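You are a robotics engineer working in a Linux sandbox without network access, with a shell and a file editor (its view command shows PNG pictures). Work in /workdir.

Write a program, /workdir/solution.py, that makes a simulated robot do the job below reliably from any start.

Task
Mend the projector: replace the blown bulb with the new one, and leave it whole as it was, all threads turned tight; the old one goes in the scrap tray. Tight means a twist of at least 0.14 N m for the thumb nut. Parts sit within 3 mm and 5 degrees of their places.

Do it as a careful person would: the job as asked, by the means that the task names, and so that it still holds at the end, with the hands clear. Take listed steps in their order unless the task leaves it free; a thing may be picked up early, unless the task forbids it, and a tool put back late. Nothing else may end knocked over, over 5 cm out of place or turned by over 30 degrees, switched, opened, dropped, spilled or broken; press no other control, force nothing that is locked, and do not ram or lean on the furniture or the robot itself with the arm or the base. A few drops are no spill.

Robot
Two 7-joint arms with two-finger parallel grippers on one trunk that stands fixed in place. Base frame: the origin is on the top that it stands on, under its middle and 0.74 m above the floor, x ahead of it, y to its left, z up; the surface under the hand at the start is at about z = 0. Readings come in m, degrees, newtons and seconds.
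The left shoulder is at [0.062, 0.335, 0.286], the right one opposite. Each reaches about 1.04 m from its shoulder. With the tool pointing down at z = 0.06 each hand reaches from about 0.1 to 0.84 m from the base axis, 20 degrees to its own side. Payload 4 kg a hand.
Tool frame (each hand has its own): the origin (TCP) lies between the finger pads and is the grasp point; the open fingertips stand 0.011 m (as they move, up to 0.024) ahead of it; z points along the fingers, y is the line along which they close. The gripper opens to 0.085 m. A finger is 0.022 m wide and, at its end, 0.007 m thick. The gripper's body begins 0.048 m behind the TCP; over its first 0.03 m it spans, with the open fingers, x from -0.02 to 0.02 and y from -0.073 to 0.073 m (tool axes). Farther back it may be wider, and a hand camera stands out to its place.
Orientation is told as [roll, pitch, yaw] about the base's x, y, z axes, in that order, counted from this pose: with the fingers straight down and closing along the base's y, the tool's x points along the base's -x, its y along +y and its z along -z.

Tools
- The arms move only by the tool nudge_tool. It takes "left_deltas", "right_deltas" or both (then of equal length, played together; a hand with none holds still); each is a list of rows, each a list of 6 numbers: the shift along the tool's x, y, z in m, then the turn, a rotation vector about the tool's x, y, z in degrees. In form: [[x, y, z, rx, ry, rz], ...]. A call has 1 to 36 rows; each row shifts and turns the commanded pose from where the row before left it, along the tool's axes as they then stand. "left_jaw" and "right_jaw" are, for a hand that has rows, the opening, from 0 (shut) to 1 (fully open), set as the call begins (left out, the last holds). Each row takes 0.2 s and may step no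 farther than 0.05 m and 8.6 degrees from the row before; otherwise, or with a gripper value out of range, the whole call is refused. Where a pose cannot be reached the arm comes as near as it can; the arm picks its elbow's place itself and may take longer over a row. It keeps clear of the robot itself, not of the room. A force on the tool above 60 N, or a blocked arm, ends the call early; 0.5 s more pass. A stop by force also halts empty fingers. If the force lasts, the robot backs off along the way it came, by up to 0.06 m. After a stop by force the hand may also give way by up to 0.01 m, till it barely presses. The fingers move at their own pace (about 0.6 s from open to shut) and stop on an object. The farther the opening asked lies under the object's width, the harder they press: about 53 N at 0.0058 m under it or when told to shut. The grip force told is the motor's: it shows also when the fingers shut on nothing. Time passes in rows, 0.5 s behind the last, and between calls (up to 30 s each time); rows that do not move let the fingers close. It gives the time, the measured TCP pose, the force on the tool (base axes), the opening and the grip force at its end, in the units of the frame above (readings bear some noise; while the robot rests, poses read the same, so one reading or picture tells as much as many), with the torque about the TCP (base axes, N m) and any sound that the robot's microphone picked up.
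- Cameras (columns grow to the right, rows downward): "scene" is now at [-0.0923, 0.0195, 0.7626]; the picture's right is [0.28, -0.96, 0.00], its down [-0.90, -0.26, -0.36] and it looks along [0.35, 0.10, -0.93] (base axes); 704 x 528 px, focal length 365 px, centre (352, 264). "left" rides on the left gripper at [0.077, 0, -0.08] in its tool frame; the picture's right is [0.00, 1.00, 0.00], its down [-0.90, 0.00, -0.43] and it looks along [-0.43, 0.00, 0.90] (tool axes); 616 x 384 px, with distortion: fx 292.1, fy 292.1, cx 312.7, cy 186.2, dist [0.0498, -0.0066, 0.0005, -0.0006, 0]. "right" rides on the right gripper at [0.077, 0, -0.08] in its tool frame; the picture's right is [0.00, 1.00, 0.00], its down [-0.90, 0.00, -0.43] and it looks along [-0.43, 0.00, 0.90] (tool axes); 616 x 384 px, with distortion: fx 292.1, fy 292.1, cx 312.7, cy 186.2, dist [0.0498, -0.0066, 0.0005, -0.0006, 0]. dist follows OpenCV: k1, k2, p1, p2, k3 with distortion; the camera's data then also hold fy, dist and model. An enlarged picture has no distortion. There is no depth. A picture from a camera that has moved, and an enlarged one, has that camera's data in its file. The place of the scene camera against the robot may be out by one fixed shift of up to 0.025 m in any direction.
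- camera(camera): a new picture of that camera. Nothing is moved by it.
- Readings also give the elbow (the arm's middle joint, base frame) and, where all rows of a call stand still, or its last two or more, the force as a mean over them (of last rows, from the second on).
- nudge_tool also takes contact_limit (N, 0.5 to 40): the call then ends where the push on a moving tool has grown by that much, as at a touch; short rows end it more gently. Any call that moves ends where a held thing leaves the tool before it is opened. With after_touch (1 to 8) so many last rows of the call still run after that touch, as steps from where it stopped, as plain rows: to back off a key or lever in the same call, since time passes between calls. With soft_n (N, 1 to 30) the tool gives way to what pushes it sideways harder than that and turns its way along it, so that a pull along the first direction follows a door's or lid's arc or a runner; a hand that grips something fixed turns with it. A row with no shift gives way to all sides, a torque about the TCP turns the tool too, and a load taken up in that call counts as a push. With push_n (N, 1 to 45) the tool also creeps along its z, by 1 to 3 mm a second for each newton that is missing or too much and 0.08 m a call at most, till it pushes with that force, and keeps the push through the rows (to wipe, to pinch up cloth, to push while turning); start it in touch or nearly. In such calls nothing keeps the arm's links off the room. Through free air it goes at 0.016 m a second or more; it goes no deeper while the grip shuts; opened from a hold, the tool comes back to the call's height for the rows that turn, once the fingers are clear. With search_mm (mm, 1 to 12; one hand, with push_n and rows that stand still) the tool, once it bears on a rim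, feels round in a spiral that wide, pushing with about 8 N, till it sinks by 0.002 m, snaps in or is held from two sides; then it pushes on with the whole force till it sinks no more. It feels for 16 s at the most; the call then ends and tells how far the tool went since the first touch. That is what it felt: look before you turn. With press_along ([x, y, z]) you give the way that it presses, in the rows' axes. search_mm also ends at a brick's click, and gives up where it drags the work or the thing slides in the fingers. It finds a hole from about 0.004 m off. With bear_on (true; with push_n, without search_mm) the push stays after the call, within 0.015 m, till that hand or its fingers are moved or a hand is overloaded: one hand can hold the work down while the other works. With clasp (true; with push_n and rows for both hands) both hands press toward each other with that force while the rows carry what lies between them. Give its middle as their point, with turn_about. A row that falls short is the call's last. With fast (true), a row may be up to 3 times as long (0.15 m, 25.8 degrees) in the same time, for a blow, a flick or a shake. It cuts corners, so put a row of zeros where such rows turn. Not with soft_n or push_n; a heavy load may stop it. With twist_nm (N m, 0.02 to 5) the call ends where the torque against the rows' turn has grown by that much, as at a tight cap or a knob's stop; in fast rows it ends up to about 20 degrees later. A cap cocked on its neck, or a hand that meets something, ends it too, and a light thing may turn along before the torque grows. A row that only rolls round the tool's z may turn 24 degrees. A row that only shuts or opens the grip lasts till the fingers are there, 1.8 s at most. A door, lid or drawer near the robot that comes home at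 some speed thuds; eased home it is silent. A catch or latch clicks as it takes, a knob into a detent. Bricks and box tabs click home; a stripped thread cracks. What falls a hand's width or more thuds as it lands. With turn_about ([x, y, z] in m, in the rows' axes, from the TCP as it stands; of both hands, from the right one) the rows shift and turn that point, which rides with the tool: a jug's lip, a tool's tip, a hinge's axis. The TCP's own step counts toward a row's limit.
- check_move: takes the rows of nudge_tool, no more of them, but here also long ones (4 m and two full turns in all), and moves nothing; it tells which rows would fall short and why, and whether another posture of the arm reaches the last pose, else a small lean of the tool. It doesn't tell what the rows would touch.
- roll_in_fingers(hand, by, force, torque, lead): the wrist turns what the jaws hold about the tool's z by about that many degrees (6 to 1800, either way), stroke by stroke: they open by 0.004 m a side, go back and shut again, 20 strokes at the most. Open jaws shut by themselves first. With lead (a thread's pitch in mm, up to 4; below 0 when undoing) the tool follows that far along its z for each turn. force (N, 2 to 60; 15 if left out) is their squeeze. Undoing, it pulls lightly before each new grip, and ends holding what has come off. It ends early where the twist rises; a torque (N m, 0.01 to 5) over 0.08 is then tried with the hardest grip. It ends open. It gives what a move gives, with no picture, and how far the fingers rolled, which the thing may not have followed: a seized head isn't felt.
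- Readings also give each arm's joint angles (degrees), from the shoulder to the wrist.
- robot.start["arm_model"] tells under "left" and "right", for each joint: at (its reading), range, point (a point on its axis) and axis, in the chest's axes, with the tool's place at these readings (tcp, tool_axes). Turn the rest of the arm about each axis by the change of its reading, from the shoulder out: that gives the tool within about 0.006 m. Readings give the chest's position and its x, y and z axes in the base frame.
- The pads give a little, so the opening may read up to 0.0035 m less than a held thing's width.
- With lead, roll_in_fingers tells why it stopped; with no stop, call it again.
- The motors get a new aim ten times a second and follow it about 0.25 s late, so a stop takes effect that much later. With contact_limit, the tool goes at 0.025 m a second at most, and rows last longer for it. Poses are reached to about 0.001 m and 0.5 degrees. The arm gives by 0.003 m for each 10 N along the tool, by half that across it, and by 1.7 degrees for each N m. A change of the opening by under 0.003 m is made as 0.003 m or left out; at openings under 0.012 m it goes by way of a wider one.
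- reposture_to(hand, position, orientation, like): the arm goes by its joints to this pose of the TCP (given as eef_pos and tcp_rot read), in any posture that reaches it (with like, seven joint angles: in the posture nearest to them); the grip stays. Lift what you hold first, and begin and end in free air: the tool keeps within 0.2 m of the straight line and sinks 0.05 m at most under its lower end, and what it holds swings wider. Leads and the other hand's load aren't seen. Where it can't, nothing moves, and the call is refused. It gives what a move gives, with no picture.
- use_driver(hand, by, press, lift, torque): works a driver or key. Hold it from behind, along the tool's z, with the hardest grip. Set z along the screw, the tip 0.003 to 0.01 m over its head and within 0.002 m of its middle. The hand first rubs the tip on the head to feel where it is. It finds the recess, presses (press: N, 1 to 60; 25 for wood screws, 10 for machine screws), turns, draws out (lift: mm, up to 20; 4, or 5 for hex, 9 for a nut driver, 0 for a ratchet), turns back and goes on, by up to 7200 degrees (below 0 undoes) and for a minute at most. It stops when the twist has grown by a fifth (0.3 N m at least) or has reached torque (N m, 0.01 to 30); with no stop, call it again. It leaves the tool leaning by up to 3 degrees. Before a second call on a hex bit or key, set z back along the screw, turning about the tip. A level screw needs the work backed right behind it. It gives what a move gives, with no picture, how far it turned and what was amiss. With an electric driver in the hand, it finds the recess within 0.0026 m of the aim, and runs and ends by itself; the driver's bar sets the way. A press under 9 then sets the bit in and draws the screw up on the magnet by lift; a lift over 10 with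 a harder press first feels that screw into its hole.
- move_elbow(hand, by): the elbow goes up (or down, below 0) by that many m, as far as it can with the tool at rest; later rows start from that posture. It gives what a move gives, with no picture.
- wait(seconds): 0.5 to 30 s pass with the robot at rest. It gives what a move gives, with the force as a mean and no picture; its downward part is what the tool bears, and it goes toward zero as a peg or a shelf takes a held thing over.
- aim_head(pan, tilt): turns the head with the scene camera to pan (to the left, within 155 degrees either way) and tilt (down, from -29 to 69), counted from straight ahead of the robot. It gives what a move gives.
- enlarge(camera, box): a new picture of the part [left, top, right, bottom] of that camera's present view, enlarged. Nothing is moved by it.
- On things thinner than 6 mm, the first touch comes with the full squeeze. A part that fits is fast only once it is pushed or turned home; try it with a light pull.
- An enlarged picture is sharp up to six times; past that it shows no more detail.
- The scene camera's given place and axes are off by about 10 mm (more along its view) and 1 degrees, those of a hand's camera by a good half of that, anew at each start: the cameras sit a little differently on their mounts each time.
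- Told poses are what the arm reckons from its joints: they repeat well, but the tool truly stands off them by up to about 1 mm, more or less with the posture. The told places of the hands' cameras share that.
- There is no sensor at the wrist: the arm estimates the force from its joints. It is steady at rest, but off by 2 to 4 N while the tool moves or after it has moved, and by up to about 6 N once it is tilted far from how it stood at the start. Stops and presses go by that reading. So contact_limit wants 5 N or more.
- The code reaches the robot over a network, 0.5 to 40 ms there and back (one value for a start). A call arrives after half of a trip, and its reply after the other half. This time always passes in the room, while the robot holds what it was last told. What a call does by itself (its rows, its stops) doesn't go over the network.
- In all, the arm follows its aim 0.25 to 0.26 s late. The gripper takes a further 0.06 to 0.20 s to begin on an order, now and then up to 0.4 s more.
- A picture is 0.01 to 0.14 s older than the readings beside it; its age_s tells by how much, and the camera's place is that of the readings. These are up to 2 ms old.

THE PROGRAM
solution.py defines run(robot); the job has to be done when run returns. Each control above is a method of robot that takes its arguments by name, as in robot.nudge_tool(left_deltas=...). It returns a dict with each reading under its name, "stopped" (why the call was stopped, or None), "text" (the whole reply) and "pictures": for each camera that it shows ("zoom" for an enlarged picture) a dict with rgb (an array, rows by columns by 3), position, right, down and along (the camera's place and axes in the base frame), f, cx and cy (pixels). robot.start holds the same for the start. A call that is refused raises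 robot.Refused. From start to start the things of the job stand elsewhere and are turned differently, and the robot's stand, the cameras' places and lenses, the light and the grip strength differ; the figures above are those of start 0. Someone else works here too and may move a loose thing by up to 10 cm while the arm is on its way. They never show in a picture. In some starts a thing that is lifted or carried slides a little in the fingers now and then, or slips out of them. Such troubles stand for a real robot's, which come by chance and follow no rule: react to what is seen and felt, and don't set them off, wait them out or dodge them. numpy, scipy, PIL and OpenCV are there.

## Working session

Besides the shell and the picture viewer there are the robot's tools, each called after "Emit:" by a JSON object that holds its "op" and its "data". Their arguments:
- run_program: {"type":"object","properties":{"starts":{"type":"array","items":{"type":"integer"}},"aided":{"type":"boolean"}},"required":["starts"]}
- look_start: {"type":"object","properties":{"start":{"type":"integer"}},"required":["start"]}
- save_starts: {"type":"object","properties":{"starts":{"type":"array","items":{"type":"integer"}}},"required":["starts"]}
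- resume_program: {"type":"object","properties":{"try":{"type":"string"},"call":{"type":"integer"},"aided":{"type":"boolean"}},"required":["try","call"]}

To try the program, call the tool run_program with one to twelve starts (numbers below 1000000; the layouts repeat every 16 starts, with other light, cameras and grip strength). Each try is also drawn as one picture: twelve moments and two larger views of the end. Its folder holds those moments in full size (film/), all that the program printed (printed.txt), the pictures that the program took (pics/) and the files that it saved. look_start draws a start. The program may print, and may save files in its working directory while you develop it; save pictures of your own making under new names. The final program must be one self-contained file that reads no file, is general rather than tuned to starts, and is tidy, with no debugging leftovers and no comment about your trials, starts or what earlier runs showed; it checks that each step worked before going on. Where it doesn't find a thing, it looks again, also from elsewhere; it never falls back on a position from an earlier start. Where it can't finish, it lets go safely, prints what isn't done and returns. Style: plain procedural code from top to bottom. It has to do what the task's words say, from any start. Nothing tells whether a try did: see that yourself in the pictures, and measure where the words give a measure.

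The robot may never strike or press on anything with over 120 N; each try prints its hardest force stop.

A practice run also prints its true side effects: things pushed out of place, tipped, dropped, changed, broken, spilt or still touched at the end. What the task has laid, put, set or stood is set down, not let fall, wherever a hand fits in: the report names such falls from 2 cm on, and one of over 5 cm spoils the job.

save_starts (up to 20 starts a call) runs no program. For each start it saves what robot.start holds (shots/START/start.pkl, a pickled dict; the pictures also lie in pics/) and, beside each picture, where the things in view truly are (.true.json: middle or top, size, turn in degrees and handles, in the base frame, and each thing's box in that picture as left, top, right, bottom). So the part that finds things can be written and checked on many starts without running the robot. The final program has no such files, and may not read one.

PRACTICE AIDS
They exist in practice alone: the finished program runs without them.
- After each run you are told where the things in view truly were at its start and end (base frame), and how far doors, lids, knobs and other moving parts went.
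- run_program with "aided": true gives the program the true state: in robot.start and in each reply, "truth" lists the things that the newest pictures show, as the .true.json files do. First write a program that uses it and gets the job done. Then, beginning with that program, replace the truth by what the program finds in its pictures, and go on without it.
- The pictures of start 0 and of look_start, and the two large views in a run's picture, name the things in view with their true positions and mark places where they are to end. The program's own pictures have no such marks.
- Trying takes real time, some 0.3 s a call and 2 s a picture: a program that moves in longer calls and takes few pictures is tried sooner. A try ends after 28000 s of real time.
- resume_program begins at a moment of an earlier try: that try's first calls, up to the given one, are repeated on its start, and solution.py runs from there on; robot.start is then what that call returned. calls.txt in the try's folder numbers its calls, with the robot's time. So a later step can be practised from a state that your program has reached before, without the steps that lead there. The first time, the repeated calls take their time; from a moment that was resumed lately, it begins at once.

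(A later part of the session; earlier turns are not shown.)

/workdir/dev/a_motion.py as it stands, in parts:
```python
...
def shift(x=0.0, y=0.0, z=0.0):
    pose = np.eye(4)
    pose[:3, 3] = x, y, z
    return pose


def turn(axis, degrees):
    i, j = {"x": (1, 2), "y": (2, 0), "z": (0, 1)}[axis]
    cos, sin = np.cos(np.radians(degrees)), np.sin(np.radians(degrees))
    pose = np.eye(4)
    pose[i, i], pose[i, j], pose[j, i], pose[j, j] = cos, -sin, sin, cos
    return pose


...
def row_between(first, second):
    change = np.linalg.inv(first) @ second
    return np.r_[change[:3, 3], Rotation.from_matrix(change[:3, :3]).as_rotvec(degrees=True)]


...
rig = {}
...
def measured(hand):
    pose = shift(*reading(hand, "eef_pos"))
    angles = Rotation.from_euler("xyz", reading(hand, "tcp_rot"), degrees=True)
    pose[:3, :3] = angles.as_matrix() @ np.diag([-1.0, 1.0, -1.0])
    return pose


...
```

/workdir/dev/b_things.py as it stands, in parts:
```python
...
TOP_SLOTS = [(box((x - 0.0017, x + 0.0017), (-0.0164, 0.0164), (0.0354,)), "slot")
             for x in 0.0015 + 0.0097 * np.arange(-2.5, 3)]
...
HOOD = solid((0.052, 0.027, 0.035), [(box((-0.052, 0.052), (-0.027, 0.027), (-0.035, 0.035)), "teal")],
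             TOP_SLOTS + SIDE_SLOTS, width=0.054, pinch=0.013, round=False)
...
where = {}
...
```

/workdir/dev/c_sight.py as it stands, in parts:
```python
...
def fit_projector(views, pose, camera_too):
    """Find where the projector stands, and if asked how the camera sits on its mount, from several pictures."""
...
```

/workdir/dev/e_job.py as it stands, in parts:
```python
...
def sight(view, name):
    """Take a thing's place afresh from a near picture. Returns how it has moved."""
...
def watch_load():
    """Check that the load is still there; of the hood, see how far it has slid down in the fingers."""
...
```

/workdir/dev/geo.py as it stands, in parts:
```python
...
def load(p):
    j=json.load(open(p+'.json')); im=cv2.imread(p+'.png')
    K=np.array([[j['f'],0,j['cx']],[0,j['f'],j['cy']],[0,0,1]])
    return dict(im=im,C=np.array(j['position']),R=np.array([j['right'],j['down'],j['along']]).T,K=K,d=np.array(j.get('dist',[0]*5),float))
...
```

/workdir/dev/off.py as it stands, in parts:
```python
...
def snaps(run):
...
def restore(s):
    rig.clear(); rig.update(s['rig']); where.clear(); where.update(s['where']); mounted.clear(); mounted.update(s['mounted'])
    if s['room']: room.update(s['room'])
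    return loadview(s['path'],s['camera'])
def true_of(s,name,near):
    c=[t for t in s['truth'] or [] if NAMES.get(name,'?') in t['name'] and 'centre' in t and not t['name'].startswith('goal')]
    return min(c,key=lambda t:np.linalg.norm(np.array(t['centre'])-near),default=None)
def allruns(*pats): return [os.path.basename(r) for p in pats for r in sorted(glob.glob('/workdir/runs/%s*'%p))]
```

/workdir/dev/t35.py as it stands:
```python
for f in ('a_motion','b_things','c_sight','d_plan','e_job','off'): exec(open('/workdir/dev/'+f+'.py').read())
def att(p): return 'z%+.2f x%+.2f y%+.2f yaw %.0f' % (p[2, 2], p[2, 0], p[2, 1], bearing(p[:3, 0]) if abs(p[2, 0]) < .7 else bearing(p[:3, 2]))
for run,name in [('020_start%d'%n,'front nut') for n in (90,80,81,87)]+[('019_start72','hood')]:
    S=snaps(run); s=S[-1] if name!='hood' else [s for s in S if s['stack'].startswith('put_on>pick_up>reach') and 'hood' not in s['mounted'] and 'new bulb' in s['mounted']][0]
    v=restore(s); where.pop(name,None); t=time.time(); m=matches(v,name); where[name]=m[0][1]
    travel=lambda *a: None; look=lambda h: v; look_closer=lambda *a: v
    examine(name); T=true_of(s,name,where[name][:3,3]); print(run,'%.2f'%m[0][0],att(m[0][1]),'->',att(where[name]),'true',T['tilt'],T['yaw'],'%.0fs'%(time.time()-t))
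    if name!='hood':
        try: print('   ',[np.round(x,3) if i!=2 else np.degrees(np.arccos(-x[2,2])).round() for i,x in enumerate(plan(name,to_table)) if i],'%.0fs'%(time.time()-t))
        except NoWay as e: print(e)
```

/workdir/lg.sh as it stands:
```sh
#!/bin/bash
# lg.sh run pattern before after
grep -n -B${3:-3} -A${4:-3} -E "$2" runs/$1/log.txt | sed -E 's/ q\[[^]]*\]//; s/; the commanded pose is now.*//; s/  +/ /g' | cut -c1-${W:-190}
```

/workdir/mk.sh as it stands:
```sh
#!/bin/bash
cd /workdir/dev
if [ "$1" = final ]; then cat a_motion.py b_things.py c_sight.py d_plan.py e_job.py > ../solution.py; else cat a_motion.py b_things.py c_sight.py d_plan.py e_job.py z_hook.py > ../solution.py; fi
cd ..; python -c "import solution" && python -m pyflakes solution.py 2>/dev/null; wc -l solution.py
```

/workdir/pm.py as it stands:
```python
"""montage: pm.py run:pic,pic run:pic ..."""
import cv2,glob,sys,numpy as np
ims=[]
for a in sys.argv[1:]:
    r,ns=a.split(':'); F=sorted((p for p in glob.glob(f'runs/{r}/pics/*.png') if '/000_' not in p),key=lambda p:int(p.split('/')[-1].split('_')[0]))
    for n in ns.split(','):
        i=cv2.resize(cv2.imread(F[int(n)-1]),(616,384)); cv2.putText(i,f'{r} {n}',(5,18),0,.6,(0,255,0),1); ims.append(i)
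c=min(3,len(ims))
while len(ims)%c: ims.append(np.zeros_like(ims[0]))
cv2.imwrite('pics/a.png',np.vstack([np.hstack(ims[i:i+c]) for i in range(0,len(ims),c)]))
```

```bash
cd /workdir && W=175 ./lg.sh 021_start90 "closed to 19.6" 0 32 | grep -v travel
```

```text
116:!!! TROUBLE the fingers closed to 19.6 mm on the new bulb
117- 114.7 recover r [64.7, 205.7, 32.9] [10.6, 14.7, -41.3] F[2, -1, 0] M0.15 w19.6 g0 
118- 120.0 recover r [65.7, 206.4, 153.1] [10.6, 14.7, -41.3] F[0, -1, 0] M-0.05 w19.6 g0 
122- pic 37 camera right stand_up>pick_up>reach>look
123-!!! TROUBLE the new bulb isn't where it was
124- 132.8 recover r [65.4, 205.9, 93.5] [10.4, 14.7, -41.5] F[0, 0, -1] M0.06 w38.5 g0 
125- 138.2 recover r [64.9, 205.4, 213.1] [10.4, 14.6, -41.5] F[0, -1, -1] M-0.18 w38.5 g0 
126- pic 38 camera right stand_up>find>viewpoints>look
127- seek new bulb right [0.052 0.112 0.013]
128- TRUE seek new bulb true-mine mm [-0.3 0.6 0.5] yaw -155.0 tilt 90 mine yaw -66 tilt 90
132- pic 39 camera right stand_up>pick_up>reach>look
133- sight new bulb moved [ 0. 0.3 0. -1.1 0. 0. ] like 0.94
134- TRUE sight new bulb true-mine mm [-0. 0.7 0.5] yaw -155.0 tilt 90 mine yaw -65 tilt 90
135- 151.3 stand_up>pick_up>reach>true_up r [49.4, 118.6, 87.0] [0.2, 0.1, -64.8] F[1, -2, 0] M0.04 w38.5 g0 
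136- 154.3 stand_up>pick_up>reach>feel_down r [48.9, 118.2, 26.6] [0.2, 0.0, -64.8] F[1, -2, 0] M0.02 w38.5 g0 
137- 155.4 stand_up>pick_up>grasp>set_jaws r [48.9, 118.2, 26.7] [0.2, 0.0, -64.8] F[1, -2, 0] M0.01 w24.8 g19 
138- 158.3 stand_up>pick_up>lift r [49.3, 118.9, 87.2] [0.2, 0.1, -64.8] F[1, -2, 1] M-0.05 w24.8 g19 
142- 185.1 stand_up>set_on_table>lower>feel_down r [305.9, -137.6, 41.4] [0.1, 0.0, -159.9] F[0, -2, -1] M0.04 w24.8 g19 
143- 187.7 stand_up>set_on_table>lower>feel_down r [306.6, -137.0, 26.8] [0.0, 0.0, -159.9] F[-1, -2, 0] M-0.07 w24.8 g20 STOP stopped in row 10 (right hand): the force on the
144- LOWER new bulb 0.1
145- 188.6 stand_up>set_on_table>let_go>set_jaws r [306.6, -137.0, 26.7] [0.0, 0.0, -159.9] F[-1, -2, 0] M-0.08 w38.5 g0 
146- 190.1 stand_up>set_on_table>let_go r [305.4, -137.8, 87.1] [0.0, 0.0, -159.9] F[0, -2, 0] M-0.14 w38.5 g0 
147- pic 40 camera right stand_up>set_on_table>look
148- sight new bulb moved [ 0. -5.5 0. -0.6 -0. 0. ] like 0.90
```

```bash
cd /workdir && cat > dev/t45.py <<'E'
for f in ('a_motion','b_things','c_sight','d_plan','e_job','off'): exec(open('/workdir/dev/'+f+'.py').read())
ALL=list(HOOD['details']); out={0:{},1:{}}
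for run in allruns('019','021')[int(sys.argv[1])::2]:
    S=snaps(run); cal={}
    for s in S:
        if s['stack'].startswith('calibrate'): cal.setdefault(s['camera'],[]).append(s)
    for mode in (0,1):
        HOOD['details']=ALL if mode else TOP_SLOTS
        for cam,ss in cal.items():
            V=[restore(s) for s in ss[-4:]]; t=next(t for s in ss for t in [true_of(s,'hood',where['projector'][:3,3])] if t)
            T=shift(*t['centre'][:2],0)@turn('z',t['yaw']+180)
            rig['camera error']={c:np.zeros(6) for c in rig['camera error']}
            P=fit_projector(V,T@shift(0.004,-0.003)@turn('z',1),True); out[mode].setdefault('cal',[]).append(np.r_[row_between(T,P)[[0,1,5]]*[1e3,1e3,1]])
            out[mode].setdefault('cam',[]).append(rig['camera error'][cam]*[1e3,1e3,1e3,1,1,1])
        for s in S:
            if s['stack'].endswith('reach>look') and s['stack'].startswith('put_on') and 'hood' not in s['mounted'] and 'new bulb' in s['mounted'] and 'hood' in s['where']:
                v=restore(s); t=true_of(s,'hood',where['hood'][:3,3])
                if not t or t['tilt']: continue
                try: sight(v,'hood')
                except RuntimeError: continue
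                T=shift(*t['centre'])@turn('z',t['yaw']+180); out[mode].setdefault('sight',[]).append(row_between(T,where['hood'])[[0,1,5]]*[1e3,1e3,1])
            if s['stack'].endswith('watch_load>look'):
                v=restore(s); L=rig['load']=dict(rig['load']); t=true_of(s,'hood',measured(L['hand'])[:3,3])
                if not t or t['tilt']>10: continue
                look=lambda h:v; watch_load(); T=shift(*t['centre'])@turn('z',t['yaw']+180)
                out[mode].setdefault('watch',[]).append(row_between(T,measured(L['hand'])@L['hold'])[:3]*1e3)
pickle.dump(out,open('/tmp/t45_%s.pkl'%sys.argv[1],'wb'))
E
python dev/t45.py 0 & python dev/t45.py 1; wait; python - <<'E'
import pickle,numpy as np
np.set_printoptions(precision=2,suppress=True)
A=[pickle.load(open('/tmp/t45_%d.pkl'%i,'rb')) for i in (0,1)]
for k in ('cal','sight','watch','cam'):
    X=[np.array(A[0][m][k]+A[1][m][k]) for m in (0,1)]
    for m in (0,1): print(k,m,len(X[m]),'mean',X[m].mean(0),'sd',X[m].std(0),'max',np.abs(X[m]).max(0))
    print('   diff sd',(X[1]-X[0]).std(0))
E
```

```text
cal 0 40 mean [-0.03 -0.09  0.02] sd [0.69 0.63 0.18] max [1.96 1.43 0.55]
cal 1 40 mean [-0.03 -0.09  0.02] sd [0.69 0.63 0.18] max [1.96 1.43 0.55]
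   diff sd [0. 0. 0.]
sight 0 16 mean [ 0.13 -0.39  0.03] sd [0.71 1.   0.29] max [1.45 2.1  0.55]
sight 1 16 mean [ 0.13 -0.39  0.03] sd [0.71 1.   0.29] max [1.45 2.1  0.55]
   diff sd [0. 0. 0.]
watch 0 131 mean [ 0.46 -0.35  0.28] sd [2.77 0.81 0.52] max [19.89  3.14  1.93]
watch 1 131 mean [ 0.46 -0.35  0.28] sd [2.77 0.81 0.52] max [19.89  3.14  1.93]
   diff sd [0. 0. 0.]
cam 0 40 mean [-0.05 -0.17 -0.87 -0.39 -0.02  0.02] sd [3.56 3.72 5.84 0.43 0.41 0.45] max [ 7.8   7.74 14.86  1.52  1.22  0.98]
cam 1 40 mean [-0.05 -0.17 -0.87 -0.39 -0.02  0.02] sd [3.57 3.72 5.84 0.43 0.41 0.45] max [ 7.8   7.74 14.89  1.52  1.22  0.98]
   diff sd [0.01 0.02 0.01 0.   0.   0.  ]
```

```bash
cd /workdir && timeout 500 python dev/t35.py 2>&1 | tail -12; ./mk.sh; grep -n "dbg" solution.py
```

```text
020_start90 0.90 z-1.00 x-0.00 y+0.00 yaw 180 -> z+0.71 x-0.71 y+0.00 yaw 65 true 44 -147.0 7s
    [np.float64(0.022), np.float64(31.0)] 18s
020_start80 0.67 z+0.00 x-1.00 y+0.00 yaw 178 -> z+0.00 x-1.00 y+0.00 yaw 178 true 90 42.0 4s
no hand has room to move the front nut
020_start81 0.88 z-1.00 x-0.00 y+0.00 yaw 180 -> z-1.00 x-0.00 y+0.00 yaw 180 true 180 -47.0 9s
    [np.float64(0.022), np.float64(25.0)] 16s
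020_start87 0.77 z+0.00 x-1.00 y+0.00 yaw 97 -> z+0.00 x-1.00 y+0.00 yaw 97 true 90 -171.0 8s
    [np.float64(0.022), np.float64(18.0)] 18s
019_start72 0.85 z+1.00 x+0.00 y+0.00 yaw 100 -> z+1.00 x-0.00 y+0.01 yaw -80 true 0 100.0 6s
1960 solution.py
```

Emit:
{"op": "run_program", "data": {"starts": [100,101,102,103,104,105,106,107,108,109,110,111]}}

```text
start 100: the program ran to its end; ended at 1385 s after 573 calls; force stops 0; side effects: none; picture: runs/022_start100/film.png
truly, at the start (base frame, m): lamp hood middle [0.15, -0.035, 0.113], turned -90.0 degrees; new bulb middle [0.004, -0.144, 0.013], turned 100.0 degrees; thumb nut middle [0.13, 0.01, 0.155], turned -90.0 degrees; thumb nut middle [0.17, -0.08, 0.155], turned -90.0 degrees; proj scrap top [0.211, 0.302, 0.004], turned -66.0 degrees; leaflet middle [0.482, -0.09, 0.133], turned -109.0 degrees
truly, at the end (base frame, m): lamp hood middle [0.148, -0.034, 0.113], turned -91.0 degrees; new bulb middle [0.148, -0.043, 0.108], turned -167.0 degrees; thumb nut middle [0.129, 0.011, 0.155], turned -159.0 degrees; thumb nut middle [0.168, -0.08, 0.155], turned 99.0 degrees; blown bulb middle [0.217, 0.288, 0.017], turned -149.0 degrees; proj scrap top [0.211, 0.302, 0.004], turned -66.0 degrees
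The projector is mended.

start 101: the program ran to its end; ended at 1298 s after 613 calls; force stops 0; side effects: none; picture: runs/022_start101/film.png
truly, at the start (base frame, m): lamp hood middle [0.15, 0.135, 0.113], turned 90.0 degrees; new bulb middle [0.229, 0.41, 0.013], turned 51.0 degrees; thumb nut middle [0.17, 0.09, 0.155], turned 90.0 degrees; thumb nut middle [0.13, 0.18, 0.155], turned 90.0 degrees; proj scrap top [0.214, -0.193, 0.004], turned 82.0 degrees; slide projector middle [0.15, 0.086, 0.08], turned 90.0 degrees; scrap tray middle [0.214, -0.193, 0.014], turned 82.0 degrees; bulb holder middle [0.16, 0.345, 0.009], turned 90.0 degrees
truly, at the end (base frame, m): lamp hood middle [0.15, 0.135, 0.113], turned 90.0 degrees; new bulb middle [0.15, 0.143, 0.108], turned 120.0 degrees; thumb nut middle [0.17, 0.09, 0.155], turned 154.0 degrees; thumb nut middle [0.13, 0.18, 0.155], turned 130.0 degrees; blown bulb middle [0.223, -0.176, 0.017], turned 150.0 degrees; proj scrap top [0.214, -0.193, 0.004], turned 82.0 degrees
Trouble: the fingers closed to 18.9 mm on the new bulb
The projector is mended.

start 102: the program ran to its end; ended at 1430 s after 616 calls; force stops 0; side effects: none; picture: runs/022_start102/film.png
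truly, at the start (base frame, m): lamp hood middle [0.15, -0.035, 0.113], turned -90.0 degrees; new bulb middle [0.273, -0.112, 0.013], turned 177.0 degrees; thumb nut middle [0.13, 0.01, 0.155], turned -90.0 degrees; thumb nut middle [0.17, -0.08, 0.155], turned -90.0 degrees; proj scrap top [0.307, 0.287, 0.004], turned -82.0 degrees; leaflet middle [0.475, -0.151, 0.133], turned -79.0 degrees; slide projector middle [0.15, 0.014, 0.08], turned -90.0 degrees; scrap tray middle [0.307, 0.287, 0.014], turned -82.0 degrees
truly, at the end (base frame, m): lamp hood middle [0.151, -0.035, 0.113], turned -90.0 degrees; thumb nut middle [0.13, 0.01, 0.155], turned -160.0 degrees; thumb nut middle [0.17, -0.08, 0.155], turned -131.0 degrees; blown bulb middle [0.303, 0.265, 0.017], turned -9.0 degrees; proj scrap top [0.307, 0.287, 0.004], turned -82.0 degrees
Trouble: the left hand stopped: stopped in row 6 (left hand): the held thing left the tool; the commanded pose is now the measured one
Trouble: the front nut sticks
Trouble: the front nut sticks
The projector is mended.

start 103: the program ran to its end; ended at 1265 s after 564 calls; force stops 0; side effects: none; picture: runs/022_start103/film.png
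truly, at the start (base frame, m): lamp hood middle [0.2, -0.015, 0.113], turned 90.0 degrees; new bulb middle [0.109, 0.146, 0.013], turned 90.0 degrees; thumb nut middle [0.22, -0.06, 0.155], turned 90.0 degrees; thumb nut middle [0.18, 0.03, 0.155], turned 90.0 degrees; proj scrap top [0.271, -0.322, 0.004], turned 96.0 degrees; scrap tray middle [0.271, -0.322, 0.014], turned 96.0 degrees; slide projector middle [0.2, -0.064, 0.08], turned 90.0 degrees; bulb holder middle [0.21, 0.195, 0.009], turned 90.0 degrees
truly, at the end (base frame, m): lamp hood middle [0.2, -0.014, 0.113], turned 90.0 degrees; new bulb middle [0.2, -0.007, 0.108], turned 1.0 degrees; thumb nut middle [0.22, -0.06, 0.155], turned 114.0 degrees; thumb nut middle [0.18, 0.03, 0.155], turned -34.0 degrees; blown bulb middle [0.282, -0.311, 0.017], turned -50.0 degrees; proj scrap top [0.271, -0.322, 0.004], turned 96.0 degrees
The projector is mended.

start 104: the program ran to its end; ended at 1285 s after 613 calls; force stops 0; side effects: none; picture: runs/022_start104/film.png
truly, at the start (base frame, m): lamp hood middle [0.2, 0.185, 0.113], turned 90.0 degrees; new bulb middle [0.319, 0.08, 0.013], turned -147.0 degrees; thumb nut middle [0.22, 0.14, 0.155], turned 90.0 degrees; thumb nut middle [0.18, 0.23, 0.155], turned 90.0 degrees; proj scrap top [0.23, -0.156, 0.004], turned 116.0 degrees; slide projector middle [0.2, 0.136, 0.08], turned 90.0 degrees; scrap tray middle [0.23, -0.156, 0.014], turned 116.0 degrees; bulb holder middle [0.21, 0.395, 0.009], turned 90.0 degrees
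truly, at the end (base frame, m): lamp hood middle [0.2, 0.185, 0.113], turned 90.0 degrees; new bulb middle [0.2, 0.193, 0.108], turned 51.0 degrees; thumb nut middle [0.22, 0.14, 0.155], turned 141.0 degrees; thumb nut middle [0.18, 0.23, 0.155], turned 90.0 degrees; blown bulb middle [0.24, -0.143, 0.017], turned -50.0 degrees; proj scrap top [0.23, -0.156, 0.004], turned 116.0 degrees
Trouble: the fingers closed to 16.5 mm on the front nut
The projector is mended.

start 105: the program ran to its end; ended at 1582 s after 852 calls; force stops 0; side effects: none; picture: runs/022_start105/film.png
truly, at the start (base frame, m): lamp hood middle [0.2, 0.185, 0.113], turned 90.0 degrees; new bulb middle [0.29, 0.315, 0.013], turned -13.0 degrees; thumb nut middle [0.22, 0.14, 0.155], turned 90.0 degrees; thumb nut middle [0.18, 0.23, 0.155], turned 90.0 degrees; proj scrap top [0.272, -0.173, 0.004], turned 87.0 degrees; slide projector middle [0.2, 0.136, 0.08], turned 90.0 degrees; scrap tray middle [0.272, -0.173, 0.014], turned 87.0 degrees; bulb holder middle [0.21, 0.395, 0.009], turned 90.0 degrees
truly, at the end (base frame, m): lamp hood middle [0.017, 0.091, 0.035], turned -2.0 degrees; new bulb middle [0.2, 0.193, 0.108], turned 162.0 degrees; thumb nut middle [0.358, 0.16, 0.008], turned 99.0 degrees; thumb nut middle [0.36, 0.251, 0.008], turned 103.0 degrees; blown bulb middle [0.285, -0.16, 0.017], turned -50.0 degrees; proj scrap top [0.272, -0.173, 0.004], turned 87.0 degrees
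Trouble: no hand has room to move the hood
Trouble: no hand has room to move the hood
Trouble: what looked like the hood is something else
Trouble: what looked like the hood is something else
Trouble: what looked like the hood is something else
Trouble: what looked like the hood is something else
Trouble: what looked like the hood is something else
Trouble: what looked like the hood is something else
Trouble: what looked like the hood is something else
Trouble: what looked like the hood is something else
Trouble: what looked like the hood is something else
Trouble: what looked like the hood is something else
Not done: put the hood on; screw the front nut tight; screw the rear nut tight; see that the old bulb is still in the tray

start 106: the program ran to its end; ended at 1757 s after 863 calls; force stops 0; side effects: none; picture: runs/022_start106/film.png
truly, at the start (base frame, m): lamp hood middle [0.2, 0.135, 0.113], turned 90.0 degrees; new bulb middle [0.071, 0.206, 0.013], turned -44.0 degrees; thumb nut middle [0.22, 0.09, 0.155], turned 90.0 degrees; thumb nut middle [0.18, 0.18, 0.155], turned 90.0 degrees; proj scrap top [0.125, -0.179, 0.004], turned 117.0 degrees; slide projector middle [0.2, 0.086, 0.08], turned 90.0 degrees
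truly, at the end (base frame, m): lamp hood middle [0.201, 0.135, 0.113], turned 90.0 degrees; thumb nut middle [0.22, 0.09, 0.155], turned -66.0 degrees; thumb nut middle [0.097, 0.29, 0.011], turned -124.0 degrees; blown bulb middle [0.14, -0.174, 0.017], turned 113.0 degrees; proj scrap top [0.125, -0.179, 0.004], turned 117.0 degrees
Trouble: the right hand stopped: stopped in row 15 (right hand): the held thing left the tool; the commanded pose is now the measured one
Trouble: the right hand stopped: stopped in row 7 (right hand): the held thing left the tool; the commanded pose is now the measured one
Trouble: the rear nut isn't on its post
Trouble: no hand has room to move the rear nut
Trouble: no hand has room to move the rear nut
Trouble: what looked like the rear nut is something else
Trouble: what looked like the rear nut is something else
Trouble: what looked like the rear nut is something else
Trouble: what looked like the rear nut is something else
Trouble: what looked like the rear nut is something else
Trouble: what looked like the rear nut is something else
Trouble: no hand has room to move the rear nut
Trouble: no hand has room to move the rear nut
Trouble: what looked like the rear nut is something else
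Not done: screw the rear nut tight; see that the old bulb is still in the tray

start 107: the program ran to its end; ended at 1377 s after 621 calls; force stops 0; side effects: none; picture: runs/022_start107/film.png
truly, at the start (base frame, m): lamp hood middle [0.15, 0.135, 0.113], turned 90.0 degrees; new bulb middle [0.019, 0.174, 0.013], turned 103.0 degrees; thumb nut middle [0.17, 0.09, 0.155], turned 90.0 degrees; thumb nut middle [0.13, 0.18, 0.155], turned 90.0 degrees; proj scrap top [0.085, -0.185, 0.004], turned 96.0 degrees
truly, at the end (base frame, m): lamp hood middle [0.15, 0.135, 0.113], turned 90.0 degrees; new bulb middle [0.15, 0.143, 0.108], turned -28.0 degrees; thumb nut middle [0.17, 0.09, 0.155], turned -60.0 degrees; thumb nut middle [0.13, 0.18, 0.155], turned 130.0 degrees; blown bulb middle [0.098, -0.166, 0.017], turned -69.0 degrees; proj scrap top [0.085, -0.185, 0.004], turned 96.0 degrees
The projector is mended.

start 108: the program ran to its end; ended at 1313 s after 571 calls; force stops 0; side effects: none; picture: runs/022_start108/film.png
truly, at the start (base frame, m): lamp hood middle [0.15, -0.035, 0.113], turned -90.0 degrees; new bulb middle [0.126, -0.183, 0.013], turned 13.0 degrees; thumb nut middle [0.13, 0.01, 0.155], turned -90.0 degrees; thumb nut middle [0.17, -0.08, 0.155], turned -90.0 degrees; proj scrap top [0.202, 0.254, 0.004], turned -93.0 degrees; leaflet middle [0.47, 0.09, 0.133], turned -86.0 degrees; slide projector middle [0.15, 0.014, 0.08], turned -90.0 degrees; scrap tray middle [0.202, 0.254, 0.014], turned -93.0 degrees; bulb holder middle [0.14, -0.245, 0.009], turned -90.0 degrees
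truly, at the end (base frame, m): lamp hood middle [0.15, -0.036, 0.113], turned -90.0 degrees; new bulb middle [0.15, -0.043, 0.108], turned -33.0 degrees; thumb nut middle [0.13, 0.01, 0.155], turned -116.0 degrees; thumb nut middle [0.17, -0.08, 0.155], turned 178.0 degrees; blown bulb middle [0.216, 0.264, 0.017], turned 132.0 degrees; proj scrap top [0.202, 0.254, 0.004], turned -93.0 degrees
The projector is mended.

start 109: the program ran to its end; ended at 1235 s after 568 calls; force stops 0; side effects: none; picture: runs/022_start109/film.png
truly, at the start (base frame, m): lamp hood middle [0.2, 0.185, 0.113], turned 90.0 degrees; new bulb middle [0.295, 0.493, 0.013], turned -49.0 degrees; thumb nut middle [0.22, 0.14, 0.155], turned 90.0 degrees; thumb nut middle [0.18, 0.23, 0.155], turned 90.0 degrees; proj scrap top [0.198, -0.143, 0.004], turned 103.0 degrees; slide projector middle [0.2, 0.136, 0.08], turned 90.0 degrees; bulb holder middle [0.21, 0.395, 0.009], turned 90.0 degrees
truly, at the end (base frame, m): lamp hood middle [0.201, 0.185, 0.113], turned 90.0 degrees; new bulb middle [0.2, 0.193, 0.108], turned -170.0 degrees; thumb nut middle [0.22, 0.14, 0.155], turned 48.0 degrees; thumb nut middle [0.18, 0.23, 0.155], turned 100.0 degrees; blown bulb middle [0.208, -0.142, 0.017], turned 90.0 degrees; proj scrap top [0.198, -0.143, 0.004], turned 103.0 degrees
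The projector is mended.

start 110: the program ran to its end; ended at 1237 s after 590 calls; force stops 0; side effects: none; picture: runs/022_start110/film.png
truly, at the start (base frame, m): lamp hood middle [0.15, 0.135, 0.113], turned 90.0 degrees; new bulb middle [0.286, 0.324, 0.013], turned -83.0 degrees; thumb nut middle [0.17, 0.09, 0.155], turned 90.0 degrees; thumb nut middle [0.13, 0.18, 0.155], turned 90.0 degrees; proj scrap top [0.228, -0.203, 0.004], turned 64.0 degrees
truly, at the end (base frame, m): lamp hood middle [0.151, 0.134, 0.113], turned 90.0 degrees; thumb nut middle [0.17, 0.09, 0.155], turned 124.0 degrees; thumb nut middle [0.13, 0.18, 0.155], turned 33.0 degrees; blown bulb middle [0.234, -0.193, 0.017], turned -31.0 degrees; proj scrap top [0.228, -0.203, 0.004], turned 64.0 degrees
Trouble: the left hand stopped: stopped (left hand): the held thing left the tool; the commanded pose is now the measured one
The projector is mended.

start 111: the program ran to its end; ended at 1408 s after 592 calls; force stops 0; side effects: none; picture: runs/022_start111/film.png
truly, at the start (base frame, m): lamp hood middle [0.15, -0.035, 0.113], turned -90.0 degrees; new bulb middle [0.224, -0.21, 0.013], turned 5.0 degrees; thumb nut middle [0.13, 0.01, 0.155], turned -90.0 degrees; thumb nut middle [0.17, -0.08, 0.155], turned -90.0 degrees; proj scrap top [0.26, 0.287, 0.004], turned -101.0 degrees; leaflet middle [0.47, -0.071, 0.133], turned -110.0 degrees; scrap tray middle [0.26, 0.287, 0.014], turned -101.0 degrees; slide projector middle [0.15, 0.014, 0.08], turned -90.0 degrees; bulb holder middle [0.14, -0.245, 0.009], turned -90.0 degrees
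truly, at the end (base frame, m): lamp hood middle [0.15, -0.035, 0.113], turned -90.0 degrees; new bulb middle [0.15, -0.043, 0.108], turned -95.0 degrees; thumb nut middle [0.13, 0.01, 0.155], turned -147.0 degrees; thumb nut middle [0.17, -0.08, 0.155], turned 50.0 degrees; blown bulb middle [0.266, 0.262, 0.017], turned -169.0 degrees; proj scrap top [0.26, 0.287, 0.004], turned -101.0 degrees
The projector is mended.
```

```bash
cd /workdir; W=170 ./lg.sh 022_start105 "STEP put_on hood" 0 75 | grep -v "travel\|pic \|aim_head" | head -50; grep -n "seek hood\|sight hood" runs/022_start105/log.txt | head -20
```

```text
388:=== STEP put_on hood
402- projector fit [ 0. -0.2 -0. ] like 0.94
403- CAL right 4 [-2.63 -0.8 -9.54 -0.27 -0.52 -0.18] [0.1996 0.1841] -90.2
409- sight hood moved [12.8 70.6 0. 0. 0. -2.1] like 0.88
410-!!! TROUBLE no hand has room to move the hood
411- 710.6 recover r [29.6, 160.0, 116.1] [0.2, 0.1, 179.8] F[-1, 3, -2] M-0.31 w67.3 g0 
412- 716.0 recover r [29.9, 160.1, 236.4] [0.1, 0.1, 179.8] F[0, 3, -2] M-0.30 w67.3 g0 
414- seek hood right [0.014 0.089 0.035]
438-!!! TROUBLE no hand has room to move the hood
439- 765.2 recover l [144.5, 110.1, 212.9] [0.2, -0.2, -171.0] F[-1, 1, 2] M0.01 w85.1 g0 
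440- 766.6 recover l [144.4, 110.3, 232.8] [0.2, -0.2, -171.0] F[-2, 2, -1] M-0.04 w85.1 g0 
442- seek hood left None
446- seek hood left None
448- seek hood scene None
450- seek hood right None
454- seek hood left None
458- seek hood left None
463- seek hood left None
282:      sight hood moved [ 0.  0.  0.  0.  0. -0.] like 0.91
299:      sight hood moved [ 0.2 -0.3  0.   0.   0.  -0.2] like 0.88
409:      sight hood moved [12.8 70.6  0.   0.   0.  -2.1] like 0.88
414:      seek hood right [0.014 0.089 0.035]
442:      seek hood left None
446:      seek hood left None
448:      seek hood scene None
450:      seek hood right None
454:      seek hood left None
458:      seek hood left None
463:      seek hood left None
469:      seek hood left [0.003 0.116 0.027]
496:      seek hood left None
500:      seek hood left None
502:      seek hood scene None
504:      seek hood right None
508:      seek hood left None
512:      seek hood left None
518:      seek hood left [0.035 0.096 0.052]
545:      seek hood left None
```

```bash
cd /workdir && grep -n "TROUBLE\|STEP\|LOWER" runs/022_start106/log.txt | cut -c1-120 | head -48
```

```text
1:=== STEP survey
34:=== STEP calibrate left
49:=== STEP calibrate right
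66:=== STEP survey
101:=== STEP stand_up new bulb
120:      LOWER new bulb 1.9
143:      LOWER new bulb 1.4
150:=== STEP take_nut_off front nut
209:      LOWER front nut 0.1
214:=== STEP take_nut_off rear nut
266:      LOWER rear nut -0.2
271:=== STEP clear_away hood
281:!!! TROUBLE the right hand stopped: stopped in row 15 (right hand): the held thing left the tool; the commanded pose
306:      LOWER hood 0.1
311:=== STEP scrap old bulb
340:      LOWER old bulb -0.6
350:=== STEP put_on new bulb
381:      LOWER new bulb 1.3
393:=== STEP put_on hood
414:      LOWER hood 0.6
462:      LOWER hood 1.2
505:      LOWER hood 0.7
563:      LOWER hood 0.5
566:=== STEP screw_on front nut
594:!!! TROUBLE the right hand stopped: stopped in row 7 (right hand): the held thing left the tool; the commanded pose 
646:      LOWER front nut 4.8
649:      LOWER front nut -1.2
736:=== STEP screw_on rear nut
764:      LOWER rear nut 2.4
772:!!! TROUBLE the rear nut isn't on its post
783:!!! TROUBLE no hand has room to move the rear nut
794:!!! TROUBLE no hand has room to move the rear nut
819:!!! TROUBLE what looked like the rear nut is something else
843:!!! TROUBLE what looked like the rear nut is something else
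866:!!! TROUBLE what looked like the rear nut is something else
894:!!! TROUBLE what looked like the rear nut is something else
918:!!! TROUBLE what looked like the rear nut is something else
942:!!! TROUBLE what looked like the rear nut is something else
953:!!! TROUBLE no hand has room to move the rear nut
959:!!! TROUBLE no hand has room to move the rear nut
1003:!!! TROUBLE what looked like the rear nut is something else
1004:=== STEP recover
1007:=== STEP retire
```

```bash
cd /workdir && sed -n 752,795p runs/022_start106/log.txt | tr -s ' ' | cut -c1-200; sed -n 284,300p runs/022_start105/log.txt | tr -s ' ' | cut -c1-170
```

```text
1410.0 screw_on>put_on>pick_up>reach>travel r [360.5, 191.3, 85.9] [0.1, -0.2, -180.0] F[0, -1, 2] M0.15 w34.3 g0 q[59, 51, -1, 68, 1, 61, -60] 
1410.7 screw_on>put_on>pick_up>reach>travel>set_jaws r [360.5, 191.2, 86.2] [0.1, -0.1, -180.0] F[-1, -1, 2] M0.15 w34.3 g0 q[59, 51, -1, 68, 1, 61, -60] 
 pic 141 camera right screw_on>put_on>pick_up>reach>look
 sight rear nut moved [ 0.4 0.4 0. 0. 0. -0. ] like 0.90
1411.5 screw_on>put_on>pick_up>reach>true_up r [360.5, 191.2, 86.3] [0.1, -0.1, -180.0] F[-1, -1, 2] M0.15 w34.3 g0 q[59, 51, -1, 68, 1, 61, -60] 
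1414.4 screw_on>put_on>pick_up>reach>feel_down r [360.2, 190.4, 25.5] [0.2, -0.2, 180.0] F[0, -1, 0] M0.08 w34.3 g0 q[59, 56, -1, 70, 1, 54, -60] 
1415.5 screw_on>put_on>pick_up>grasp>set_jaws r [360.2, 190.5, 25.6] [0.2, -0.1, -180.0] F[0, -1, 1] M0.08 w21.3 g29 q[59, 56, -1, 70, 1, 54, -60] 
1418.4 screw_on>put_on>pick_up>lift r [360.0, 190.6, 86.2] [0.1, -0.1, -180.0] F[1, -1, 0] M-0.07 w21.3 g29 q[59, 51, -1, 68, 1, 61, -60] 
1420.5 screw_on>put_on>bring>travel r [381.0, 295.0, 158.9] [-18.6, 5.8, 176.6] F[0, -1, -1] M0.15 w21.3 g29 q[61, 48, -2, 65, -2, 48, -63] 
1422.8 screw_on>put_on>bring>travel r [179.8, 180.5, 233.4] [0.2, -0.3, 165.3] F[1, 0, 0] M0.05 w21.3 g29 q[77, 33, 0, 76, 0, 72, -91] 
1424.9 screw_on>put_on>lower>feel_down r [180.7, 180.5, 194.0] [0.1, -0.3, 165.3] F[0, -1, 1] M0.10 w21.3 g28 q[76, 34, 0, 80, 0, 66, -91] 
1427.4 screw_on>put_on>lower>feel_down r [180.5, 180.4, 182.0] [0.2, -0.3, 165.3] F[1, -2, 0] M-0.01 w21.3 g28 q[76, 35, 0, 81, 0, 64, -91] STOP stopped in row 10 (right hand): the force on the tool c
 LOWER rear nut 2.4
1428.5 screw_on>put_on>let_go>set_jaws r [180.5, 180.4, 181.9] [0.2, -0.3, 165.3] F[1, -2, 0] M-0.01 w35.1 g0 q[76, 35, 0, 81, 0, 64, -91] 
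1430.0 screw_on>put_on>let_go r [180.4, 180.6, 242.8] [0.1, -0.3, 165.3] F[1, 0, 1] M-0.08 w35.1 g0 q[77, 32, 0, 74, 0, 73, -91] 
 ARC ('right', np.float64(-73.23567851741679), np.float64(126.76432148258321))
1433.0 screw_on>tighten>reach_nut>reach>travel r [180.0, 181.1, 240.2] [0.2, -0.2, -153.4] F[0, -1, 0] M0.14 w35.1 g0 q[76, 32, -2, 74, 1, 73, -51] 
1433.7 screw_on>tighten>reach_nut>reach>travel>set_jaws r [179.9, 181.1, 240.2] [0.2, -0.2, -153.5] F[0, -1, 0] M0.14 w35.1 g0 q[76, 32, -2, 74, 1, 73, -51] 
 pic 142 camera right screw_on>tighten>reach_nut>reach>look
 projector fit [0.2 0.4 0.1] like 0.73
!!! TROUBLE the rear nut isn't on its post
1435.3 recover r [179.9, 181.1, 240.2] [0.2, -0.2, -153.5] F[0, -1, 0] M0.14 w35.1 g0 q[76, 32, -2, 74, 1, 73, -51] 
1440.6 recover r [179.9, 179.7, 360.3] [0.1, -0.2, -153.5] F[0, -1, 2] M0.11 w35.1 g0 q[76, 30, -2, 56, 1, 94, -51] 
 pic 143 camera right screw_on>put_on>stand_up>find>viewpoints>look
 pic 144 enlarge right screw_on>put_on>stand_up>find>seek>look_closer
 seek rear nut right [0.096 0.288 0.011]
1446.9 screw_on>put_on>stand_up>find>examine>travel r [250.5, 266.2, 237.7] [-16.3, -2.2, 138.6] F[0, -1, 0] M-0.03 w35.1 g0 q[75, 35, 1, 72, 5, 57, -118] 
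1448.2 screw_on>put_on>stand_up>find>examine>travel r [156.4, 219.5, 137.7] [-0.1, 0.1, 131.5] F[0, 0, 0] M-0.02 w35.1 g0 q[80, 42, 0, 77, 0, 61, -128] 
1449.5 screw_on>put_on>stand_up>find>examine>travel>set_jaws r [156.9, 219.5, 137.7] [-0.1, 0.0, 131.5] F[0, 0, 0] M-0.05 w85.3 g0 q[80, 42, 0, 77, 0, 61, -128] 
 pic 145 camera right screw_on>put_on>stand_up>find>examine>look
 pic 146 enlarge right screw_on>put_on>stand_up>find>examine>look_closer
!!! TROUBLE no hand has room to move the rear nut
1458.6 recover r [156.9, 219.6, 137.7] [-0.1, 0.0, 131.5] F[0, 0, 0] M-0.04 w85.3 g0 q[80, 42, 0, 77, 0, 61, -128] 
1463.9 recover r [157.1, 219.9, 257.8] [-0.1, 0.0, 131.5] F[0, -1, 0] M0.12 w85.3 g0 q[80, 36, 1, 64, 0, 79, -128] 
 pic 147 camera right screw_on>put_on>stand_up>find>viewpoints>look
 pic 148 enlarge right screw_on>put_on>stand_up>find>seek>look_closer
 seek rear nut right [0.095 0.291 0.011]
1467.4 screw_on>put_on>stand_up>find>examine>travel r [262.9, 114.2, 280.4] [3.5, 9.0, 140.5] F[0, -2, 2] M-0.03 w85.3 g0 q[71, 30, 2, 71, 6, 85, -110] 
1469.4 screw_on>put_on>stand_up>find>examine>travel r [156.0, 223.0, 138.3] [-0.1, 0.2, 131.9] F[0, -2, 2] M0.02 w85.3 g0 q[81, 42, 1, 76, -1, 62, -128] 
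1470.1 screw_on>put_on>stand_up>find>examine>travel>set_jaws r [156.4, 222.9, 138.5] [-0.1, 0.1, 131.8] F[0, -2, 2] M0.03 w85.3 g0 q[81, 42, 1, 76, -1, 62, -128] 
 pic 149 camera right screw_on>put_on>stand_up>find>examine>look
 pic 150 enlarge right screw_on>put_on>stand_up>find>examine>look_closer
!!! TROUBLE no hand has room to move the rear nut
1479.4 recover r [156.4, 222.9, 138.4] [-0.1, 0.1, 131.8] F[0, -2, 2] M0.03 w85.3 g0 q[81, 42, 1, 76, -1, 62, -128] 
 516.4 clear_away>pick_up>grasp>set_jaws r [199.8, 184.3, 134.1] [0.1, 0.2, -90.5] F[0, 2, 0] M-0.41 w54.1 g30 q[74, 39, -2, 83, 1, 58, 14] 
 521.1 clear_away>pick_up>lift r [199.8, 184.0, 239.6] [0.1, 0.2, -90.5] F[0, 2, -4] M-0.38 w54.1 g30 q[73, 33, -2, 73, 2, 73, 14] 
 pic 49 camera right clear_away>pick_up>lift>watch_load>look
 536.3 clear_away>set_on_table>bring>travel r [156.8, 151.7, 280.9] [6.3, 2.6, -133.9] F[0, 1, -3] M-0.33 w54.1 g30 q[82, 27, 0, 76, 7, 79, -38] 
 539.7 clear_away>set_on_table>bring>travel r [124.9, 113.8, 323.4] [3.9, 13.0, -178.4] F[0, 3, -2] M-0.40 w54.1 g30 q[90, 21, -1, 78, 13, 84, -91] 
 541.8 clear_away>set_on_table>bring>travel r [28.9, 159.1, 160.2] [-0.4, 0.5, 179.5] F[1, 2, -3] M-0.29 w54.1 g30 q[93, 32, -1, 91, 1, 56, -95] 
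 pic 50 camera right clear_away>set_on_table>lower>watch_load>look
 542.6 clear_away>set_on_table>lower>true_up r [27.9, 160.1, 160.9] [-0.5, 0.5, 179.5] F[1, 2, -3] M-0.31 w54.1 g30 q[93, 32, -1, 91, 2, 57, -96] 
 547.0 clear_away>set_on_table>lower>feel_down r [28.8, 159.5, 70.4] [-0.4, 0.5, 179.5] F[0, 3, -2] M-0.18 w54.1 g30 q[93, 40, -1, 96, 2, 43, -96] 
 549.6 clear_away>set_on_table>lower>feel_down r [28.8, 160.5, 56.1] [-0.2, 0.3, 179.6] F[0, 2, 0] M-0.29 w54.1 g29 q[93, 42, -1, 96, 2, 42, -95] STOP stopped in row 11 (
 pic 51 camera right clear_away>set_on_table>lower>watch_load>look
 LOWER hood 0.6
 550.6 clear_away>set_on_table>let_go>set_jaws r [28.7, 159.8, 56.1] [-0.2, 0.3, 179.5] F[0, 2, 0] M-0.30 w67.3 g0 q[93, 42, -1, 96, 2, 42, -95] 
 552.0 clear_away>set_on_table>let_go r [28.3, 159.8, 116.0] [-0.3, 0.3, 179.5] F[0, 1, -2] M-0.24 w67.3 g0 q[93, 36, -1, 94, 1, 50, -95] 
 pic 52 camera right clear_away>set_on_table>look
 sight hood moved [ 0.2 -0.3 0. 0. 0. -0.2] like 0.88
=== STEP scrap old bulb
```

```bash
cd /workdir && cat > dev/t46.py <<'E'
import glob,re,sys
for f in sorted(glob.glob('/workdir/runs/01[6-9]_*/log.txt')+glob.glob('/workdir/runs/02*/log.txt')):
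    L=open(f).read().split('\n'); out=[]; cur=[]
    for i,l in enumerate(L):
        m=re.search(r'LOWER (\w+) nut (\S+)',l)
        if m and 'put_on>lower' in L[i-1]:
            cur.append(m.group(2))
            if 'let_go' in L[i+1] or 'TROUBLE' in L[i+1]:
                nxt=next((x for x in L[i+1:] if 'TROUBLE' in x or 'STEP' in x),'')
                out.append(m.group(1)[0]+':'+'>'.join(cur)+(' !'+nxt[12:50] if 'TROUBLE' in nxt else '')); cur=[]
    if out: print(f.split('/')[-2].replace('start',''),' | '.join(out))
E
python dev/t46.py | awk '{printf "%s   ", $0; if (NR%2==0) print ""}' | cut -c1-260; python pm.py 022_start106:141,142,143,146
```

```text
018_49 f:0.0 | r:1.6   018_55 f:-0.1 | r:0.1   
018_59 f:-0.4 | r:-0.9   018_60 f:0.1 | r:-0.5   
018_61 f:0.0 | r:0.0   019_65 f:-0.2 | r:8.3>3.1   
019_66 f:-0.3 | r:4.6>-0.5   019_67 f:-0.1 | r:-6.0 !the rear nut stands -6 mm off its plac | r:6.2>-4.5 !the left hand stopped: stopped in row  | r:5.0>-6.0 !the rear nut stands -6 mm off its plac | r:5.1>2.1 !the rear nut isn't on its post | r:4.5>-6.3 !the 
019_68 f:5.1>-0.4 | r:3.8>0.0   019_70 f:4.9>-1.1 | r:4.9>-1.6   
019_71 f:8.5>8.3>7.9>8.0 !the front nut stands 8 mm off its plac | f:0.1 | r:3.6>-1.7   019_72 f:0.2 | r:5.4>-0.2   
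019_74 f:4.8>-0.5 | r:0.0   019_76 f:4.9>-0.1 | r:-0.1   
019_78 f:-0.4 | r:0.1   021_81 f:4.7>-0.8 | r:-0.2   
021_87 f:0.5 | r:5.2>-0.2   021_88 f:4.3>-2.1 | r:-0.2   
022_100 f:4.9>-0.7 | r:5.0>-0.4   022_101 f:4.7>-0.7 | r:-0.4   
022_102 f:0.0 | r:0.1   022_103 f:0.4 | r:5.1>0.2   
022_104 f:-0.1 | r:-0.2   022_106 f:4.8>-1.2 | r:2.4 !the rear nut isn't on its post   
022_107 f:4.3>-1.4 | r:-0.5   022_108 f:0.1 | r:-0.1   
022_109 f:-0.5 | r:1.8   022_110 f:-0.3 | r:-0.4   
022_111 f:-0.0 | r:0.3   
```

View /workdir/pics/a.png

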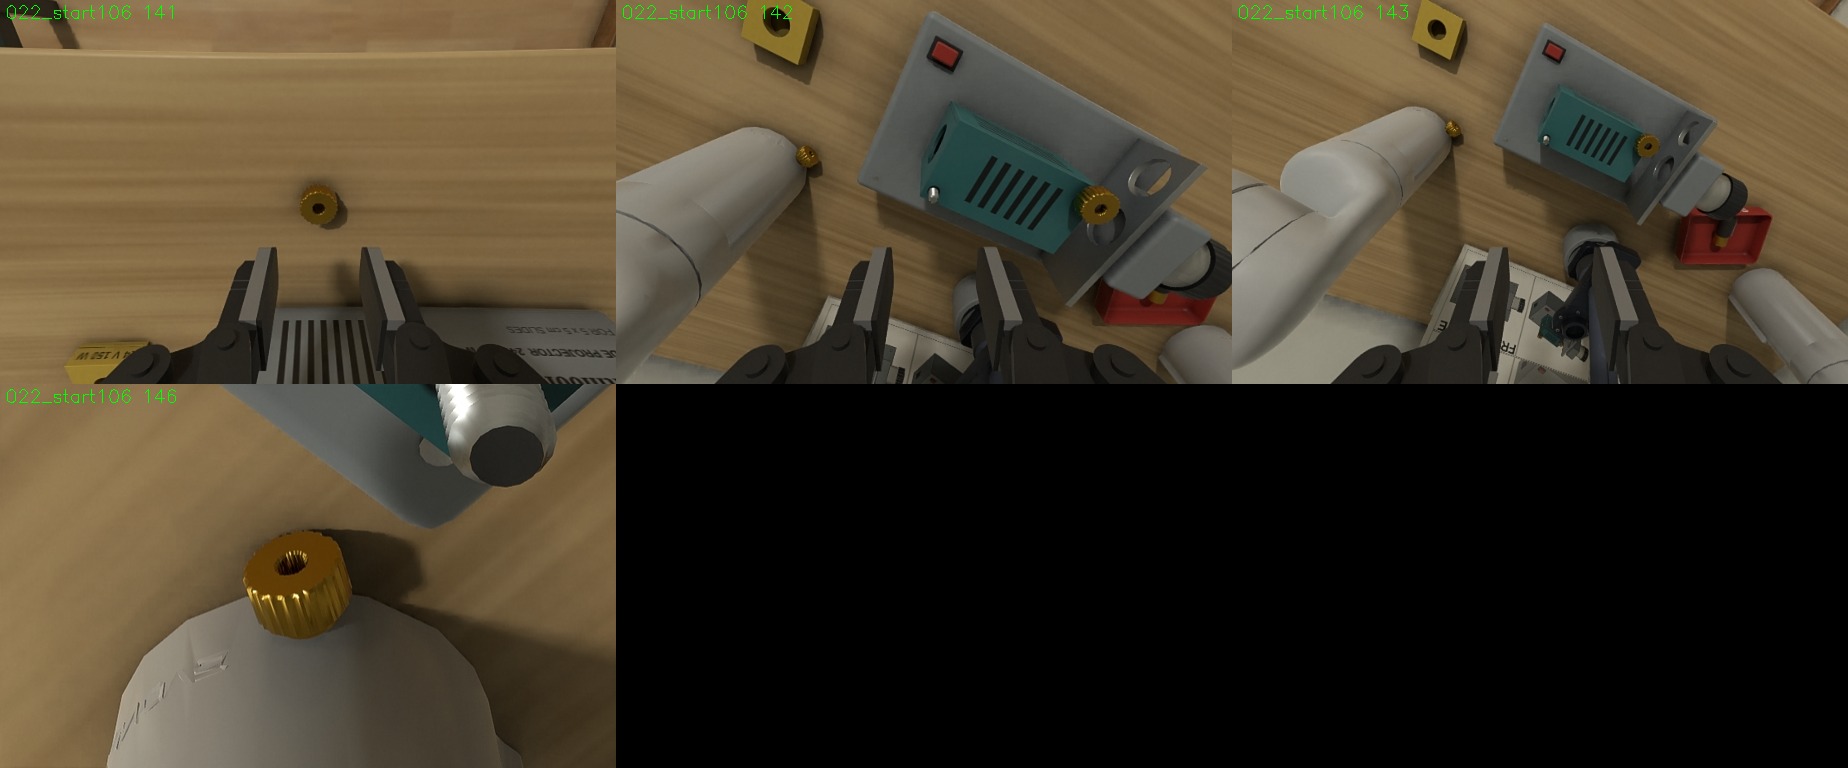

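```bash
cd /workdir && grep -n "142[0-9]\.[0-9]" runs/022_start106/calls.txt | cut -c1-150; grep -h "feel_for_hole " runs/0{19,21,22}_*/log.txt | sed 's/.*q\[[^]]*\]//' | sed 's/[0-9.]\+/N/g' | sort | uniq -c | sort -rn | cut -c1-330
```

```text
650:650 1420.5 s reposture_to
651:651 1422.8 s reposture_to
652:652 1424.9 s nudge_tool
653:653 1427.4 s nudge_tool
654:654 1428.5 s nudge_tool
      6  STOP stopped in row N (left hand): it sank and bears again, or is held from two sides; the commanded pose is now th the left tool went since the first touch: [N, -N, -N]
      5  STOP stopped in row N (right hand): it sank and bears again, or is held from two sides; the commanded pose is now t the right tool went since the first touch: [N, -N, -N]
      4  STOP stopped in row N (left hand): it sank and bears again, or is held from two sides; the commanded pose is now th the left tool went since the first touch: [-N, -N, -N]
      3  STOP stopped in row N (right hand): it sank and bears again, or is held from two sides; the commanded pose is now t the right tool went since the first touch: [N, N, -N]
      3  STOP stopped in row N (right hand): it sank and bears again, or is held from two sides; the commanded pose is now t the right tool went since the first touch: [-N, N, -N]
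      3  STOP stopped in row N (right hand): it sank and bears again, or is held from two sides; the commanded pose is now t the right tool went since the first touch: [-N, -N, -N]
      3   
      2  STOP stopped in row N (left hand): it sank and bears again, or is held from two sides; the commanded pose is now th the left tool went since the first touch: [-N, N, -N]
      2   the left tool went since the first touch: [-N, N, -N]
      1  STOP stopped in row N (left hand): it sank and bears again, or is held from two sides; the commanded pose is now th the left tool went since the first touch: [N, N, N]
      1  STOP stopped in row N (left hand): it sank and bears again, or is held from two sides; the commanded pose is now th the left tool went since the first touch: [N, N, -N]
      1   the left tool went since the first touch: [N, -N, -N]
```

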